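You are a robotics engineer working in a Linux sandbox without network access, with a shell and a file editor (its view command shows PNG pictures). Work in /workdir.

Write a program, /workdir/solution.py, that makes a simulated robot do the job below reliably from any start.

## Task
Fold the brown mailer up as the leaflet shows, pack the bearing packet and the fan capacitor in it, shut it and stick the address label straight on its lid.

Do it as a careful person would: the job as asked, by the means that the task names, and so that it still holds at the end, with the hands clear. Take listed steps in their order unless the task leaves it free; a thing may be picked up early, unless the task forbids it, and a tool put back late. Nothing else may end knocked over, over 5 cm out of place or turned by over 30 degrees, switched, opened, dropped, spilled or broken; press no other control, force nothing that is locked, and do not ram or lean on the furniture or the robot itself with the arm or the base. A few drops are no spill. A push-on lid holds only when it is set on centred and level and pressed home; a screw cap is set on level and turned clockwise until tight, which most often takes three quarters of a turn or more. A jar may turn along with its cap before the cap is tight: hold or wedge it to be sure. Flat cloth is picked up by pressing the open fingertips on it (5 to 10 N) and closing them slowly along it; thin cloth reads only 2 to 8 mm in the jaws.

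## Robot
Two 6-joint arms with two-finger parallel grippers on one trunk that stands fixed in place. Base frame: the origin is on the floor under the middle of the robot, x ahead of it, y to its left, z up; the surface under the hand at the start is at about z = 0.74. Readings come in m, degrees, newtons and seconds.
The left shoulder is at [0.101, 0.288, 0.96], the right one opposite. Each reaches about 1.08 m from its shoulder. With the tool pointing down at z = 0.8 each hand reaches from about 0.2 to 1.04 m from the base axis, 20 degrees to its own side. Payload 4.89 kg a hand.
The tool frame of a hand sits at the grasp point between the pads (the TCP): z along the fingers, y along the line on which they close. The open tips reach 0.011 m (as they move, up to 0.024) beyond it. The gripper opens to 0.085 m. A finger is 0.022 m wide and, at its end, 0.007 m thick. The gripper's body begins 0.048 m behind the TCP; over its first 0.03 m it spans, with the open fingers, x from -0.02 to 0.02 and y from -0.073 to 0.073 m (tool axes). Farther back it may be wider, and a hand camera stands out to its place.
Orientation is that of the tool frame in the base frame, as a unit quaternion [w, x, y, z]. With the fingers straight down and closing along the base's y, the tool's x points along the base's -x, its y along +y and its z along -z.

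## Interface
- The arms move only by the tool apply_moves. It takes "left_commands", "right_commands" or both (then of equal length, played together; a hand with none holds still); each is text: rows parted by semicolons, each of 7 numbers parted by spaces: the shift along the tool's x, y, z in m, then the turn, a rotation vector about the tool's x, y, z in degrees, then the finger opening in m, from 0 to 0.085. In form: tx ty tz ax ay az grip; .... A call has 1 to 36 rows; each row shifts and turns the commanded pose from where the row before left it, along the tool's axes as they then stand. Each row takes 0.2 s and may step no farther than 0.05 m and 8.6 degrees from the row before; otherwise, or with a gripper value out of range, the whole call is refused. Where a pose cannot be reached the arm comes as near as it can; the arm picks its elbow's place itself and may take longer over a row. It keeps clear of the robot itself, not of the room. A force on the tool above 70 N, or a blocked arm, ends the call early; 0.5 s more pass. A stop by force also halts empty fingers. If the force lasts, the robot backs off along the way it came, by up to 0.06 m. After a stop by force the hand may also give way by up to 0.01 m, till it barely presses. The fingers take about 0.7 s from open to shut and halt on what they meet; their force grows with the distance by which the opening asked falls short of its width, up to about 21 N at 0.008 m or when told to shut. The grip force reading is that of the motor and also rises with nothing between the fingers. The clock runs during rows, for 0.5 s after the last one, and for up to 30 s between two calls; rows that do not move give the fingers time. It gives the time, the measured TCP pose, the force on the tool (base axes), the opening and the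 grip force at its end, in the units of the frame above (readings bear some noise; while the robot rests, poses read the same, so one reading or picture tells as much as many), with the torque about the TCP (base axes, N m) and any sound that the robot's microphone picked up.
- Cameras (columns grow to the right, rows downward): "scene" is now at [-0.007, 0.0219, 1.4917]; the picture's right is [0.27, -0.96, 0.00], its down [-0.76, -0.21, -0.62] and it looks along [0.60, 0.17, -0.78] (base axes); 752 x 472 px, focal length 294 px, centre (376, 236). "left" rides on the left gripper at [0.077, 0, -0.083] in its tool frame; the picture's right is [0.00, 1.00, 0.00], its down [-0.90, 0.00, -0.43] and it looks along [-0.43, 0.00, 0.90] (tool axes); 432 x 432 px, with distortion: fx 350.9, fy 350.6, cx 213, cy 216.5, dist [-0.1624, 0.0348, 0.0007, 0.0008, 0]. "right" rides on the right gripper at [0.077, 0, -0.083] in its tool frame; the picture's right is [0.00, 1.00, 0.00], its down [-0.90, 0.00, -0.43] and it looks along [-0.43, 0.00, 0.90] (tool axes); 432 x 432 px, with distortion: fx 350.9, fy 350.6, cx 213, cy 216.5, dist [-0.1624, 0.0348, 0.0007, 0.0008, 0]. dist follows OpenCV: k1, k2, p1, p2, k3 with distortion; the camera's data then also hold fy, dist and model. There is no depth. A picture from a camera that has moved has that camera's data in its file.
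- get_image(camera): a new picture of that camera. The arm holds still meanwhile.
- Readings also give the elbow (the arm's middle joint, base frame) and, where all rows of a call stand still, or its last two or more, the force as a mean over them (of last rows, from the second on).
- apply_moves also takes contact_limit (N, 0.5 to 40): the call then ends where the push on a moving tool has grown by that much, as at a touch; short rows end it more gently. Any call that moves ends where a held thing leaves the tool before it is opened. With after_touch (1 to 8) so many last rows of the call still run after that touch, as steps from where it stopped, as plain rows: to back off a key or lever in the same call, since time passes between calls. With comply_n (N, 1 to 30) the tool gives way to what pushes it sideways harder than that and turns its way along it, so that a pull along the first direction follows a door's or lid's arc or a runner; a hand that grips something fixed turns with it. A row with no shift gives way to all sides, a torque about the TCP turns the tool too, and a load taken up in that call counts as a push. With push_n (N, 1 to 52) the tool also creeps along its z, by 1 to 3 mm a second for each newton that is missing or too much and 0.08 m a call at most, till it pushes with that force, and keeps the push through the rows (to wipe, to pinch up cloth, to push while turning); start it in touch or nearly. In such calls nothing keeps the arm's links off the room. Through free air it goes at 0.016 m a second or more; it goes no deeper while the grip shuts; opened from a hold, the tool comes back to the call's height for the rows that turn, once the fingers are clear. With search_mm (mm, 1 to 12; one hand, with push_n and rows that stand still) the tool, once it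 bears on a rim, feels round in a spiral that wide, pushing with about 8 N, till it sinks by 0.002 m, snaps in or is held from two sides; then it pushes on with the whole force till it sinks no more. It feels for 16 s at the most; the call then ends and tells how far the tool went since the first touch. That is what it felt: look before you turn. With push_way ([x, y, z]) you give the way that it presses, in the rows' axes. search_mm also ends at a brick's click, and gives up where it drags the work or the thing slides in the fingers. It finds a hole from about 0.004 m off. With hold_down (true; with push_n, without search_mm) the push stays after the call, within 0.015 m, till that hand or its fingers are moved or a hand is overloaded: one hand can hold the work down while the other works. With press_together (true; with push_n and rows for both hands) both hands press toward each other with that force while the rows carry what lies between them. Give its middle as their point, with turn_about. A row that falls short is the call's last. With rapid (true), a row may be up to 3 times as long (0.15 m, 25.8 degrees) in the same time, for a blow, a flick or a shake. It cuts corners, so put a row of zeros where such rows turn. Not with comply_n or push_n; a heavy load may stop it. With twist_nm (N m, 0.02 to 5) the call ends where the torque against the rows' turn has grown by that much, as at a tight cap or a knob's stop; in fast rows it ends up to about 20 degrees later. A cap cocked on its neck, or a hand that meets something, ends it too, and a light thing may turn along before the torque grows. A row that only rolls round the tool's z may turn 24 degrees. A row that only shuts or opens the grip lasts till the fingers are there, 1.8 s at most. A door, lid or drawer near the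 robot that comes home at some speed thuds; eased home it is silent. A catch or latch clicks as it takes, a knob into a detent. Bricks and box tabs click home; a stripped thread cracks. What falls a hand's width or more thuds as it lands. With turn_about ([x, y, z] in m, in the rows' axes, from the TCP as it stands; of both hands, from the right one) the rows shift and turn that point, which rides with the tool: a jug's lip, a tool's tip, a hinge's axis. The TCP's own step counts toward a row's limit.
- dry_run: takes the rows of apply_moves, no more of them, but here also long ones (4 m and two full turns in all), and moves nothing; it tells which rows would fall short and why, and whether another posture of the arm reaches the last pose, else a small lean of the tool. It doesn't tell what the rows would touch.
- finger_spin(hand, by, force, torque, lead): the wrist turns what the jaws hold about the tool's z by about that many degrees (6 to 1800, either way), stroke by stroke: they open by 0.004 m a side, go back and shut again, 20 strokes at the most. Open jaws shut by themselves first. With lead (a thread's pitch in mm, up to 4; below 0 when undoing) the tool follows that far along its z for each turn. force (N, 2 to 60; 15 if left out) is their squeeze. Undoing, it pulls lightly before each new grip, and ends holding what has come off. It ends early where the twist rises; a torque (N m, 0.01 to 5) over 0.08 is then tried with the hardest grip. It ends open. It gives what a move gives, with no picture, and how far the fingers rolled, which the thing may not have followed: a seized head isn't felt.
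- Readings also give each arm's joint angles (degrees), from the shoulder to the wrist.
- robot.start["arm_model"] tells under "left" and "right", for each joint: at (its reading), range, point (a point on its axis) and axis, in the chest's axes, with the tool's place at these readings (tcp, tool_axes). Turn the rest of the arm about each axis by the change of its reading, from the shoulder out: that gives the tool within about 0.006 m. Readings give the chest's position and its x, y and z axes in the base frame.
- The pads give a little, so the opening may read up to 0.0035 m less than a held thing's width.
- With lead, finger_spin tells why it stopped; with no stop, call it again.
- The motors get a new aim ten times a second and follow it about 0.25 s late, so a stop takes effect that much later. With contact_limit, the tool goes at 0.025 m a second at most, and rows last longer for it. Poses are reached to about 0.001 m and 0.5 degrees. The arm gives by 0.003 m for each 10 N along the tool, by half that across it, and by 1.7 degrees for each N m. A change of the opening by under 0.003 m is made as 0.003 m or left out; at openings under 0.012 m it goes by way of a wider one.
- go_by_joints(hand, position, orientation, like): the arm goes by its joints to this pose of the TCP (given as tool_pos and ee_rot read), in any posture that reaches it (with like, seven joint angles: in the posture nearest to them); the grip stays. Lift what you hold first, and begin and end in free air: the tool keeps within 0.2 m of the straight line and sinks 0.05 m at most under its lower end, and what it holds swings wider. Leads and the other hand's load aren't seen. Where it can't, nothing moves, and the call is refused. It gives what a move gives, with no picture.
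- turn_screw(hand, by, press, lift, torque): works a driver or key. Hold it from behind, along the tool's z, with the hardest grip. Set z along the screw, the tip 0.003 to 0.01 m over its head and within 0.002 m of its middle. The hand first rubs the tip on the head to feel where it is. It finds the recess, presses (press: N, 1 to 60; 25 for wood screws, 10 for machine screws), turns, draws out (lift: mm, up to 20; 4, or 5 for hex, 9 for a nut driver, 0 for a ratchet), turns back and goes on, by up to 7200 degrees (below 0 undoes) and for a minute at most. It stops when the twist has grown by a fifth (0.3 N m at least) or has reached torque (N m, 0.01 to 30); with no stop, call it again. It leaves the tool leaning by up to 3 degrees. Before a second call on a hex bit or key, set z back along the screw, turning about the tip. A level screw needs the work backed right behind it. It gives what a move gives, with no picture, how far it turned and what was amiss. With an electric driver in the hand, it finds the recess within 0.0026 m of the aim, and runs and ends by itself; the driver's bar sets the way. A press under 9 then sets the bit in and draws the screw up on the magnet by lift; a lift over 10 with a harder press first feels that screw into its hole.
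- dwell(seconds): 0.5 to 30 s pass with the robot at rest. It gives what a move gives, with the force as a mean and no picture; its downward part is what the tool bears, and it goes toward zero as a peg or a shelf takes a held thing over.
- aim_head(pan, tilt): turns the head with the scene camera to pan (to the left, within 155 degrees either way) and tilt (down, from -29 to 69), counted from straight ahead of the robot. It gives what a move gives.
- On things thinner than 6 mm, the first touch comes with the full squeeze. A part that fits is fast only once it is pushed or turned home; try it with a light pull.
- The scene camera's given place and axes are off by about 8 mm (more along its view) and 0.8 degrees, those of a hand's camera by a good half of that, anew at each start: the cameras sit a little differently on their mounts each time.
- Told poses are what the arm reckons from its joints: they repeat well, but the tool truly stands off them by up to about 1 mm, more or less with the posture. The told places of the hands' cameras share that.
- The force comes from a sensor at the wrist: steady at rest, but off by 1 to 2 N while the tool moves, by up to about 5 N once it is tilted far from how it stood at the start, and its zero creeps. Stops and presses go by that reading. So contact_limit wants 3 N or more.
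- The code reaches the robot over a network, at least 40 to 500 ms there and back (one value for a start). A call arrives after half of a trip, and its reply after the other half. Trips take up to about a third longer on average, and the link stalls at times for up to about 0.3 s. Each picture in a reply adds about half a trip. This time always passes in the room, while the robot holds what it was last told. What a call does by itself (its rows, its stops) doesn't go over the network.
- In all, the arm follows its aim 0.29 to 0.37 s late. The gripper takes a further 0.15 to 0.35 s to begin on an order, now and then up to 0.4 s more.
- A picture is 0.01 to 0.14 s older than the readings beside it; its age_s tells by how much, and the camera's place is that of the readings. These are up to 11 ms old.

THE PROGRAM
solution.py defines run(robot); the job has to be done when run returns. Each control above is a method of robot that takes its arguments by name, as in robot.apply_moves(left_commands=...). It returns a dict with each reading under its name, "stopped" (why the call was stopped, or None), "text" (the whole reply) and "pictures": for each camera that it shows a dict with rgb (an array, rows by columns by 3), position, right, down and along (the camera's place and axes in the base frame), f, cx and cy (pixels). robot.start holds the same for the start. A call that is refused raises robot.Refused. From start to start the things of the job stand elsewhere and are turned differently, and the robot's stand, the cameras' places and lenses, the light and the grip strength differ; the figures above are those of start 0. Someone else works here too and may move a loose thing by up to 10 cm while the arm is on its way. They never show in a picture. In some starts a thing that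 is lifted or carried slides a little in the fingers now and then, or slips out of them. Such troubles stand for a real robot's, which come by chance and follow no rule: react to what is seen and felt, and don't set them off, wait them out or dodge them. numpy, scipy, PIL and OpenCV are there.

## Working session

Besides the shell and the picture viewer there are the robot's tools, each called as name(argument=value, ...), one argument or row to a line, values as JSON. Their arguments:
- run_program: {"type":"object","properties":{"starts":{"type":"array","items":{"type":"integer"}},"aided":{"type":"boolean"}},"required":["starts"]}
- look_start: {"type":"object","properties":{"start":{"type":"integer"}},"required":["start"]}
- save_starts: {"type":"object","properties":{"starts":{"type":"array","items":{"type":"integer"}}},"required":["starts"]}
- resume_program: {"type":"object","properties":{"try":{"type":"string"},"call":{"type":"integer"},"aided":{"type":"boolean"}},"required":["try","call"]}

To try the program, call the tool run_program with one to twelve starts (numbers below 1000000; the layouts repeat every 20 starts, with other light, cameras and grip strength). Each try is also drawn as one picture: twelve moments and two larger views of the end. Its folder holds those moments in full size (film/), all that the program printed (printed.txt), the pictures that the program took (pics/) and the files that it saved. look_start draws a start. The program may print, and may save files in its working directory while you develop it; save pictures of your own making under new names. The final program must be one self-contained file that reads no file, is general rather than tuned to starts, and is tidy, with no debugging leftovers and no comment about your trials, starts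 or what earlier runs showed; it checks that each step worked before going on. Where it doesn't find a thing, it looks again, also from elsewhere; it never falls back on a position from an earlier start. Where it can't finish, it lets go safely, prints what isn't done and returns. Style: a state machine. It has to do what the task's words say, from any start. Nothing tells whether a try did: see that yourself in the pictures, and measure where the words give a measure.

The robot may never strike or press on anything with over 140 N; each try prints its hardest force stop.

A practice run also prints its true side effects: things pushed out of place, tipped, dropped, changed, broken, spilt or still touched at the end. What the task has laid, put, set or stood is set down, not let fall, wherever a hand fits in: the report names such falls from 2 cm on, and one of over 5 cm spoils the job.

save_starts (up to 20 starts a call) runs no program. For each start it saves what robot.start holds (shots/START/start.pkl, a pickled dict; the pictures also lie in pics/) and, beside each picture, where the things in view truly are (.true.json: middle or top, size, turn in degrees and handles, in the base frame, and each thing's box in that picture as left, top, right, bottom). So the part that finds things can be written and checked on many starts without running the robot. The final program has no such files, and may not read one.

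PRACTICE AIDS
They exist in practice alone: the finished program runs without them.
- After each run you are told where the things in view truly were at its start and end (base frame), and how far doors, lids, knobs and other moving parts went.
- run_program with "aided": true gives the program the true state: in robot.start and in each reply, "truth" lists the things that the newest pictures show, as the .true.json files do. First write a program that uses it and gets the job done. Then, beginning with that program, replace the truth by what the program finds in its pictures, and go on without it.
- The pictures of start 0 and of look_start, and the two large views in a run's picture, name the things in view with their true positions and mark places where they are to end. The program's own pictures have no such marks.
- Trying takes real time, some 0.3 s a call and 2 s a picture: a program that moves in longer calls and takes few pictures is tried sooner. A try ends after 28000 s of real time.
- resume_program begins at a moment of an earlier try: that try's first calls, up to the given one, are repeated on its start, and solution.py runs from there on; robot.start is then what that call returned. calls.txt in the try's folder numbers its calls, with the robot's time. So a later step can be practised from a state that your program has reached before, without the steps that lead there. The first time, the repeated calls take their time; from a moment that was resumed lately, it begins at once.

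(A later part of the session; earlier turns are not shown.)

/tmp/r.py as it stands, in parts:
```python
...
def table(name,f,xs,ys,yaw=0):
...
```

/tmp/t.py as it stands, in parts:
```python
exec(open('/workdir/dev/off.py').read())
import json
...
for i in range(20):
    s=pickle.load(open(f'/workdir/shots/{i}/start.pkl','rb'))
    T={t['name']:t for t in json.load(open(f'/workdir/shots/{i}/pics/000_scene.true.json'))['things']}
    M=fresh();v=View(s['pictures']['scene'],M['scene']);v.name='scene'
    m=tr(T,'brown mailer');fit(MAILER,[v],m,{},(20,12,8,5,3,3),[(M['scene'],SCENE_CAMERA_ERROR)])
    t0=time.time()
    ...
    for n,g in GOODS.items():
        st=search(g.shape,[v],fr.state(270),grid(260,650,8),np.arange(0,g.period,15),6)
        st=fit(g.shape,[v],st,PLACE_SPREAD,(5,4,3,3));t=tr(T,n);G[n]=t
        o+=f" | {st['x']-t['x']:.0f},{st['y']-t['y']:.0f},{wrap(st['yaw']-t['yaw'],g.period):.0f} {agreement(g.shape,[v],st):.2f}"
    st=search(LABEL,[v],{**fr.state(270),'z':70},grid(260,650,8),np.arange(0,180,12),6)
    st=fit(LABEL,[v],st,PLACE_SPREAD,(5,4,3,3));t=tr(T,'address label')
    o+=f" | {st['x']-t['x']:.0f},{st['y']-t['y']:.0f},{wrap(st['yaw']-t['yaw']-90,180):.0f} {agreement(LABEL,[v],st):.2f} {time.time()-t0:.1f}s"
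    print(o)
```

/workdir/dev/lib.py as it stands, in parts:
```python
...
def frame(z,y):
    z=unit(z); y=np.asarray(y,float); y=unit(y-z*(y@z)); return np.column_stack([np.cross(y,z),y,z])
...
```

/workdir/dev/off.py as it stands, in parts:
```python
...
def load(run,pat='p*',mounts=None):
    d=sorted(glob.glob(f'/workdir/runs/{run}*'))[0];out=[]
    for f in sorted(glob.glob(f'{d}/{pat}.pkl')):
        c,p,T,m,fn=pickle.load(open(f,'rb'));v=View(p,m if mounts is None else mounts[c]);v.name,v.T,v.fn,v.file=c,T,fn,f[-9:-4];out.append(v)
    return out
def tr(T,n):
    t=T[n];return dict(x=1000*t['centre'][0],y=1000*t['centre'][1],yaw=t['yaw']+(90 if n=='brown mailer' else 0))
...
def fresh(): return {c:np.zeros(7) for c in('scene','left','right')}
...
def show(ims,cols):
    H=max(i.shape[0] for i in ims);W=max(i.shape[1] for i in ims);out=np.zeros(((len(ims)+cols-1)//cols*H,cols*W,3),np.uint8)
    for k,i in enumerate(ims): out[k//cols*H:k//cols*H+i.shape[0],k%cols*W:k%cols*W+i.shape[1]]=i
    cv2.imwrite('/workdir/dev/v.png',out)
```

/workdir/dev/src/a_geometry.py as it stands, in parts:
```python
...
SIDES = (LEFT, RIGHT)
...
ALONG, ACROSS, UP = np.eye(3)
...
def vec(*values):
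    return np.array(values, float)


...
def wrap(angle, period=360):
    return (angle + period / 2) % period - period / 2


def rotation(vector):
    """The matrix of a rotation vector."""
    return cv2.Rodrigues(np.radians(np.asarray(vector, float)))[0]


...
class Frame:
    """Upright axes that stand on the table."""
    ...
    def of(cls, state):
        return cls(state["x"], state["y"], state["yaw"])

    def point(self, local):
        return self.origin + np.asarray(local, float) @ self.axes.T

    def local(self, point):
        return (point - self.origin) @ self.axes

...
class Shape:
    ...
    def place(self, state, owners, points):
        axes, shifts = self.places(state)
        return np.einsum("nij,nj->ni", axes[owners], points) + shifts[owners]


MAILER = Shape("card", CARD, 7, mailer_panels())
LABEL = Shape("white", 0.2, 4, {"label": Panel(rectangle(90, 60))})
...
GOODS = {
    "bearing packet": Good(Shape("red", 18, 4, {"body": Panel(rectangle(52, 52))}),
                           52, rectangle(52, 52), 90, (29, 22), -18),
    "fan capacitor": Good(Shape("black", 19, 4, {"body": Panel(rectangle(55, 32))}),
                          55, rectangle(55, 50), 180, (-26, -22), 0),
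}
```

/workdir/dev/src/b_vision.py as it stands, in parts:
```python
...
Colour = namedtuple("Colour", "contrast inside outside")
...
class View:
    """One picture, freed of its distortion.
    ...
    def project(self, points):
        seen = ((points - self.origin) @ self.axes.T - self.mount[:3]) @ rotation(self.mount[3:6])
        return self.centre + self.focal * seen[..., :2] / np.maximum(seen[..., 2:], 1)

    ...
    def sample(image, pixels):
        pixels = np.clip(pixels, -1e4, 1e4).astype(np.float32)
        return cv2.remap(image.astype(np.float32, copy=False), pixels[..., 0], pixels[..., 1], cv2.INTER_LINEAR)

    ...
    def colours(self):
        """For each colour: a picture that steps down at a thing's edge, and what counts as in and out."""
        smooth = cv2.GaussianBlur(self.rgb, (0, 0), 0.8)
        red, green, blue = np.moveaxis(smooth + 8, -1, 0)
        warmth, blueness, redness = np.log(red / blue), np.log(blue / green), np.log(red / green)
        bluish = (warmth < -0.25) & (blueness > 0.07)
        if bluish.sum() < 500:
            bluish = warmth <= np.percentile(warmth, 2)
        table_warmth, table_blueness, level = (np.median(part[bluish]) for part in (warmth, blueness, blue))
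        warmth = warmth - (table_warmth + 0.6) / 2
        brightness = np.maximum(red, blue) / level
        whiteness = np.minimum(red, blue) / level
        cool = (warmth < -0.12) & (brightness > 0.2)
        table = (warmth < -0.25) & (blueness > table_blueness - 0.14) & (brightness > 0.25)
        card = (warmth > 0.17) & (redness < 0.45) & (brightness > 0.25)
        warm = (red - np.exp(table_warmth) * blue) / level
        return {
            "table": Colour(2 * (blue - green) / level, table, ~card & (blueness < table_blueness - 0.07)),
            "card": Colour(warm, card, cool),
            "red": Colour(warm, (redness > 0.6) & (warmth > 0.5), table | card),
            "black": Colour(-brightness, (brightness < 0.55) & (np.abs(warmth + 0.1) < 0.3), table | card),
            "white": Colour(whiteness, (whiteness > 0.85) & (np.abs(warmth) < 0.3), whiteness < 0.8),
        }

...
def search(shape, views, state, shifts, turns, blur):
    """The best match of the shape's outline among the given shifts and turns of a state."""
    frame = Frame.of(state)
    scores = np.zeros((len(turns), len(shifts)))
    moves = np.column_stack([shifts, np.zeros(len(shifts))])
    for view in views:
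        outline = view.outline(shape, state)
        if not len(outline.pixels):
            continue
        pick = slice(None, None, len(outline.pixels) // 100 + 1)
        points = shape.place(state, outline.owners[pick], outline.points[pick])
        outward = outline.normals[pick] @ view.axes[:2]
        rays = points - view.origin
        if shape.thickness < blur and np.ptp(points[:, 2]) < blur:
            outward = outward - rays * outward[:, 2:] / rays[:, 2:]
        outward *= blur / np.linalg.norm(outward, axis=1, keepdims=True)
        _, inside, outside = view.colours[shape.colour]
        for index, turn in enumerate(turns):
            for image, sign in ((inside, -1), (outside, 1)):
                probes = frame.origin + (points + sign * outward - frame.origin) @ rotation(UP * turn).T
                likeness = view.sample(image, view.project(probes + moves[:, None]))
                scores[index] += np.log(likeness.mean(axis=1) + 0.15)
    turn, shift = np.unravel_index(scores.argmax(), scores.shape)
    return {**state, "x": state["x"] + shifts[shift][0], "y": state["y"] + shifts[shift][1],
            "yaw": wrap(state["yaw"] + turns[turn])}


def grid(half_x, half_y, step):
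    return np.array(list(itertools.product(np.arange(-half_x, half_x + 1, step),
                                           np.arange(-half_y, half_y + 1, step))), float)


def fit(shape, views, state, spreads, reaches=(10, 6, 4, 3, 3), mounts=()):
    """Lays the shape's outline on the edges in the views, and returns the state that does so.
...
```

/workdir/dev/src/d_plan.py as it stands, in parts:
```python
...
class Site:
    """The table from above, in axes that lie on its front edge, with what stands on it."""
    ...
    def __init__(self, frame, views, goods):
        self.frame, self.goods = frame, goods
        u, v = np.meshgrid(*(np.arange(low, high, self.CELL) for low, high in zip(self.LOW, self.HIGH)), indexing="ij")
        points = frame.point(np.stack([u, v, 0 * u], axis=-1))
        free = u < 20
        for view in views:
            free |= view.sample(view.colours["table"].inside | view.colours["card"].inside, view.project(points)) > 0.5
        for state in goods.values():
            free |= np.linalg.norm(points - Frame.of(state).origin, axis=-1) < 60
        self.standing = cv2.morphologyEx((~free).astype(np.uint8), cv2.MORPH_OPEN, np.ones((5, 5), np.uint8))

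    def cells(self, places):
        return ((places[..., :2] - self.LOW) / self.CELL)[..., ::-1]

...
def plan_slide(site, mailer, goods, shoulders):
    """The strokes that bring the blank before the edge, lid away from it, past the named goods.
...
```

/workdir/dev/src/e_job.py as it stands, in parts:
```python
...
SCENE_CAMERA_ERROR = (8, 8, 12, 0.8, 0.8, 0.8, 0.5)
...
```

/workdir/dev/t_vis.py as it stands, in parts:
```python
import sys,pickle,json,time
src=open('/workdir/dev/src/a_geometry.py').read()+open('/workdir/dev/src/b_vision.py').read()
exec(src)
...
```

```bash
cd /workdir; python3 - <<'E'
p='dev/src/b_vision.py';s=open(p).read()
s=s.replace('''            for image, sign in ((inside, -1), (outside, 1)):
                probes = frame.origin + (points + sign * outward - frame.origin) @ rotation(UP * turn).T
                likeness = view.sample(image, view.project(probes + moves[:, None]))
                scores[index] += np.log(likeness.mean(axis=1) + 0.15)
''','''            inner, outer = (
                view.project((points + sign * outward - frame.origin) @ rotation(UP * turn).T + frame.origin + moves)
                for sign in (-1, 1))
            scores[index] += np.mean(view.sample(inside, inner) * view.sample(outside, outer), axis=1)
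''').replace("moves = np.column_stack([shifts, np.zeros(len(shifts))])","moves = np.column_stack([shifts, np.zeros(len(shifts))])[:, None]")
s=s.replace('''def grid(half_x''','''def spot(shape, views, table, height):
    """The state of the patch on the table that is most like a small shape, or None if there is none."""
    cell = 4.0
    u, v = np.meshgrid(np.arange(-40, 620, cell), np.arange(-800, 800, cell), indexing="ij")
    points = table.point(np.stack([u, v, np.full_like(u, height + shape.thickness / 2)], axis=-1))
    corner = np.abs(shape.corners[0][0, :2])
    radii = cell * np.hypot(*np.mgrid[-25:26, -25:26])
    core = radii <= corner.min()
    ring = np.abs(radii - np.linalg.norm(corner) - 16) < 7
    scores = []
    for view in views:
        inside, outside = (cv2.filter2D(view.sample(image, view.project(points)), -1, kernel / kernel.sum())
                           for image, kernel in zip(view.colours[shape.colour][1:], (core, ring)))
        scores.append(inside * outside ** 4 * (u > 0))
    scores = np.array(scores)
    if scores.max() < 0.12:
        return None
    best = np.unravel_index(scores.argmax(), scores.shape)
    state = {**table.state(u[best[1:]], v[best[1:]]), "z": height}
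    return search(shape, [views[best[0]]], state, grid(12, 12, 3), np.arange(0, 180, 10), 5)


def grid(half_x''')
open(p,'w').write(s)
s=open('/tmp/t.py').read()
s=s.replace("search(g.shape,[v],fr.state(270),grid(260,650,8),np.arange(0,g.period,15),6)","spot(g.shape,[v],fr,0) or fr.state()").replace("search(LABEL,[v],{**fr.state(270),'z':70},grid(260,650,8),np.arange(0,180,12),6)","spot(LABEL,[v],fr,70) or fr.state()")
s=s.replace('''    print(o)''','''    st=search(MAILER,[v],{"x":650,"y":0,"yaw":0},grid(300,450,25),np.arange(0,360,10),18)
    print(o,abs(st['x']-m['x'])<30 and abs(wrap(st['yaw']-m['yaw']))<10)''')
open('/tmp/t.py','w').write(s)
E
python3 /tmp/t.py
```

```text
0 edge 301 -13.1 0.05 | -2,-2,8 0.53 | -4,-6,-29 0.38 | -3,5,1 1.00 0.1s True
1 edge 450 -0.3 1.00 | 2,-0,-1 0.77 | 0,2,5 0.77 | 82,-59,1 0.58 0.1s True
2 edge 351 -0.3 0.97 | 3,-1,-1 0.77 | -1,-2,-0 0.68 | -5,2,-1 0.86 0.1s True
3 edge 452 -0.2 1.00 | 1,-2,-2 0.69 | -1,-4,-2 0.73 | -1,2,-1 0.99 0.1s True
4 edge 551 -0.1 0.87 | 2,-1,-1 0.68 | 6,1,15 0.43 | 86,-65,-10 0.45 0.1s True
5 edge 501 0.1 0.99 | 1,-2,0 0.67 | -13,4,86 0.39 | -2,2,-0 0.89 0.1s True
6 edge 267 -12.4 0.04 | 1,-2,-1 0.67 | 1,0,-0 0.78 | -2,5,-0 0.88 0.1s True
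7 edge 550 0.5 0.72 | -4,1,-2 0.79 | -1,-3,-0 0.72 | 0,2,1 0.81 0.1s True
8 edge 500 -0.1 0.76 | 2,4,22 0.54 | -1,-3,1 0.80 | -5,-1,-1 0.80 0.1s True
9 edge 551 -0.1 0.81 | 1,-1,-0 0.73 | -18,1,-62 0.26 | -3,2,-1 0.86 0.1s True
10 edge 551 0.3 0.83 | -1,-2,-0 0.89 | 1,-4,1 0.86 | 292,736,65 0.36 0.1s True
11 edge 452 0.4 0.92 | -0,-2,-0 0.83 | -4,-1,-1 0.98 | -2,3,-1 0.89 0.1s True
12 edge 400 0.3 0.83 | -1,0,0 0.79 | -4,3,-0 0.75 | -1,-0,0 0.86 0.1s True
13 edge 501 0.2 0.73 | -1,-1,-0 0.77 | -3,-3,-24 0.41 | 0,1,-0 0.92 0.1s True
14 edge 450 -0.1 0.58 | -0,-1,-1 0.88 | -3,-5,-2 0.76 | -5,1,-0 0.82 0.1s True
15 edge 501 -0.0 0.74 | 0,-3,0 0.73 | 3,-2,0 0.84 | -3,2,0 0.86 0.1s True
16 edge 551 -0.3 0.65 | 2,-2,-0 0.77 | 4,-6,-0 0.84 | -4,-0,-0 0.78 0.1s True
17 edge 402 -0.3 0.88 | 2,-3,0 0.50 | 5,-4,-2 0.73 | -5,2,0 0.96 0.1s True
18 edge 451 -0.1 0.86 | 2,-1,-4 0.60 | 0,1,34 0.39 | -5,1,-1 0.61 0.1s True
19 edge 451 0.2 0.69 | -1,-1,-3 0.58 | -11,7,90 0.36 | 163,765,24 0.58 0.1s True
```

```bash
cd /workdir; python3 - <<'E'
p='dev/src/b_vision.py';s=open(p).read()
s=s.replace('''        return {
            "table": Colour(2 * (blue - green) / level, table, ~card & (blueness < table_blueness - 0.07)),
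''','''        tint = (blue - green) / (level * (1 - np.exp(-table_blueness)))
        return {
            "table": Colour(tint / 2, table & (tint > 0.55), ~card & (tint < 0.55)),
            "ground": Colour(tint / 2, table | card, ~(table | card)),
''')
s=s.replace("def spot(shape, views, table, height):","def spot(shape, views, table):").replace("height + shape.thickness / 2","shape.thickness / 2")
s=s.replace('''    state = {**table.state(u[best[1:]], v[best[1:]]), "z": height}
''','''    state = table.state(u[best[1:]], v[best[1:]])
''')
open(p,'w').write(s)
p='dev/src/d_plan.py';s=open(p).read()
s=s.replace('view.colours["table"].inside | view.colours["card"].inside','view.colours["ground"].inside')
open(p,'w').write(s)
s=open('/tmp/t.py').read()
s=s.replace("spot(g.shape,[v],fr,0)","spot(g.shape,[v],fr)").replace("spot(LABEL,[v],fr,70) or fr.state()","search(LABEL,[v],{**fr.state(270),'z':70},grid(260,650,8),np.arange(0,180,12),6)")
s=s.replace("    print(o,","    print(o.split('|')[0],o.split('|')[-1],")
open('/tmp/t.py','w').write(s)
E
python3 /tmp/t.py
cat > /tmp/p.py <<'E'
exec(open('/workdir/dev/off.py').read())
import json
ims=[]
EDGE=[400,450,350,450,550,500,350,550,500,550,550,450,400,500,450,500,550,400,450,450]
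for i in range(20):
    s=pickle.load(open(f'/workdir/shots/{i}/start.pkl','rb'))
    T={t['name']:t for t in json.load(open(f'/workdir/shots/{i}/pics/000_scene.true.json'))['things']}
    M=fresh();v=View(s['pictures']['scene'],M['scene']);v.name='scene'
    m=tr(T,'brown mailer');fit(MAILER,[v],m,{},(20,12,8,5,3,3),[(M['scene'],SCENE_CAMERA_ERROR)])
    V=[v]+[View(s['pictures'][c],M[c]) for c in('left','right')]
    G={n:tr(T,n) for n in GOODS};fr=Frame(EDGE[i],0,0);site=Site(fr,V,G);t0=time.time()
    sh={sd:vec(60,420*sd,960) for sd in SIDES}
    for goods in (list(G),list(G)[:1],list(G)[1:],[]):
        P=plan_slide(site,m,goods,sh)
        if P: break
    print(i,len(goods),P and [(c.easy,len(st)) for c,st in P],P and round(P[-1][1][-1]['y']),f'{time.time()-t0:.1f}s')
    im=np.dstack([255-120*site.standing]*3).astype(np.uint8)
    def dr(st,col):
        for p in site.cells(fr.local(MAILER.place(st,MAILER.owners,MAILER.points))).astype(int): im[p[1],p[0]]=col
    for n in G: cv2.fillConvexPoly(im,site.cells(fr.local(Frame.of(G[n]).point([(u,v,0) for u,v in GOODS[n].footprint]))).astype(np.int32),(0,0,255))
    dr(m,(0,0,0));im[75]=(255,0,0)
    for c,st in P or []:
        dr(st[-1],(0,160,0))
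        for q in st:
            for sd in SIDES: p=site.cells(fr.local(Frame.of(q).point(c.corners[sd]))).astype(int);cv2.circle(im,tuple(int(k) for k in p),1,(255,0,255) if sd>0 else (0,140,255),-1)
    im=im[45:225,70:390][::-1,::-1].copy();cv2.putText(im,str(i),(4,16),0,0.6,(0,0,0),2);ims.append(im)
show(ims,5)
E
python3 /tmp/p.py
```

```text
0 edge 400 0.5 0.66   -3,6,1 1.00 1.5s True
1 edge 450 -0.3 1.00   -4,3,-1 0.89 1.5s True
2 edge 351 -0.3 0.96   -5,2,-1 0.86 1.4s True
3 edge 452 -0.2 1.00   -1,2,-1 0.99 1.4s True
4 edge 551 -0.1 0.87   -5,1,-0 0.73 1.3s True
5 edge 501 0.1 0.96   -2,2,-0 0.89 1.5s True
6 edge 351 0.0 0.95   290,393,-9 0.66 1.4s True
7 edge 550 0.5 0.71   0,2,-1 0.81 1.4s True
8 edge 500 -0.1 0.78   -5,-1,-1 0.81 1.4s True
9 edge 551 -0.1 0.80   -3,2,-0 0.85 1.4s True
10 edge 551 0.3 0.80   122,277,-26 0.50 1.4s True
11 edge 452 0.4 0.92   -2,3,-1 0.88 1.4s True
12 edge 400 0.3 0.82   -1,-0,1 0.86 1.4s True
13 edge 501 0.2 0.73   -0,1,-1 0.91 1.3s True
14 edge 450 -0.1 0.56   -5,2,0 0.82 1.4s True
15 edge 501 -0.0 0.73   -3,2,0 0.86 1.4s True
16 edge 551 -0.3 0.65   -4,-0,1 0.77 1.4s True
17 edge 402 -0.3 0.88   -5,2,-1 0.95 1.4s True
18 edge 451 -0.1 0.86   -5,1,-1 0.61 1.4s True
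19 edge 451 0.2 0.69   -1,4,-0 0.88 1.4s True
0 2 [(-25, 4)] 46 0.8s
1 2 [(155, 7), (25, 15)] 107 0.8s
2 1 [(205, 4), (-25, 15)] 19 1.5s
3 0 [(-25, 14)] 177 2.9s
4 2 [(-25, 13)] 19 0.7s
5 2 [(-25, 15)] 77 0.8s
6 1 [(25, 11)] 131 2.2s
7 2 [(25, 4)] 10 0.7s
8 2 [(-25, 3)] 27 0.7s
9 2 [(-25, 7)] -72 0.7s
10 2 [(-25, 7)] 23 0.8s
11 2 [(-25, 7)] -42 0.7s
12 2 [(205, 11), (-25, 15)] 112 0.8s
13 0 [(25, 8)] 123 2.9s
14 1 [(155, 12), (25, 17)] -84 2.3s
15 2 [(-25, 5)] 20 0.7s
16 1 [(-25, 11)] 12 1.7s
17 2 [(-25, 15)] 18 0.7s
18 2 [(-25, 7)] 21 0.7s
19 1 [(-25, 4)] 184 2.1s<string>:610: RuntimeWarning: overflow encountered in multiply
```

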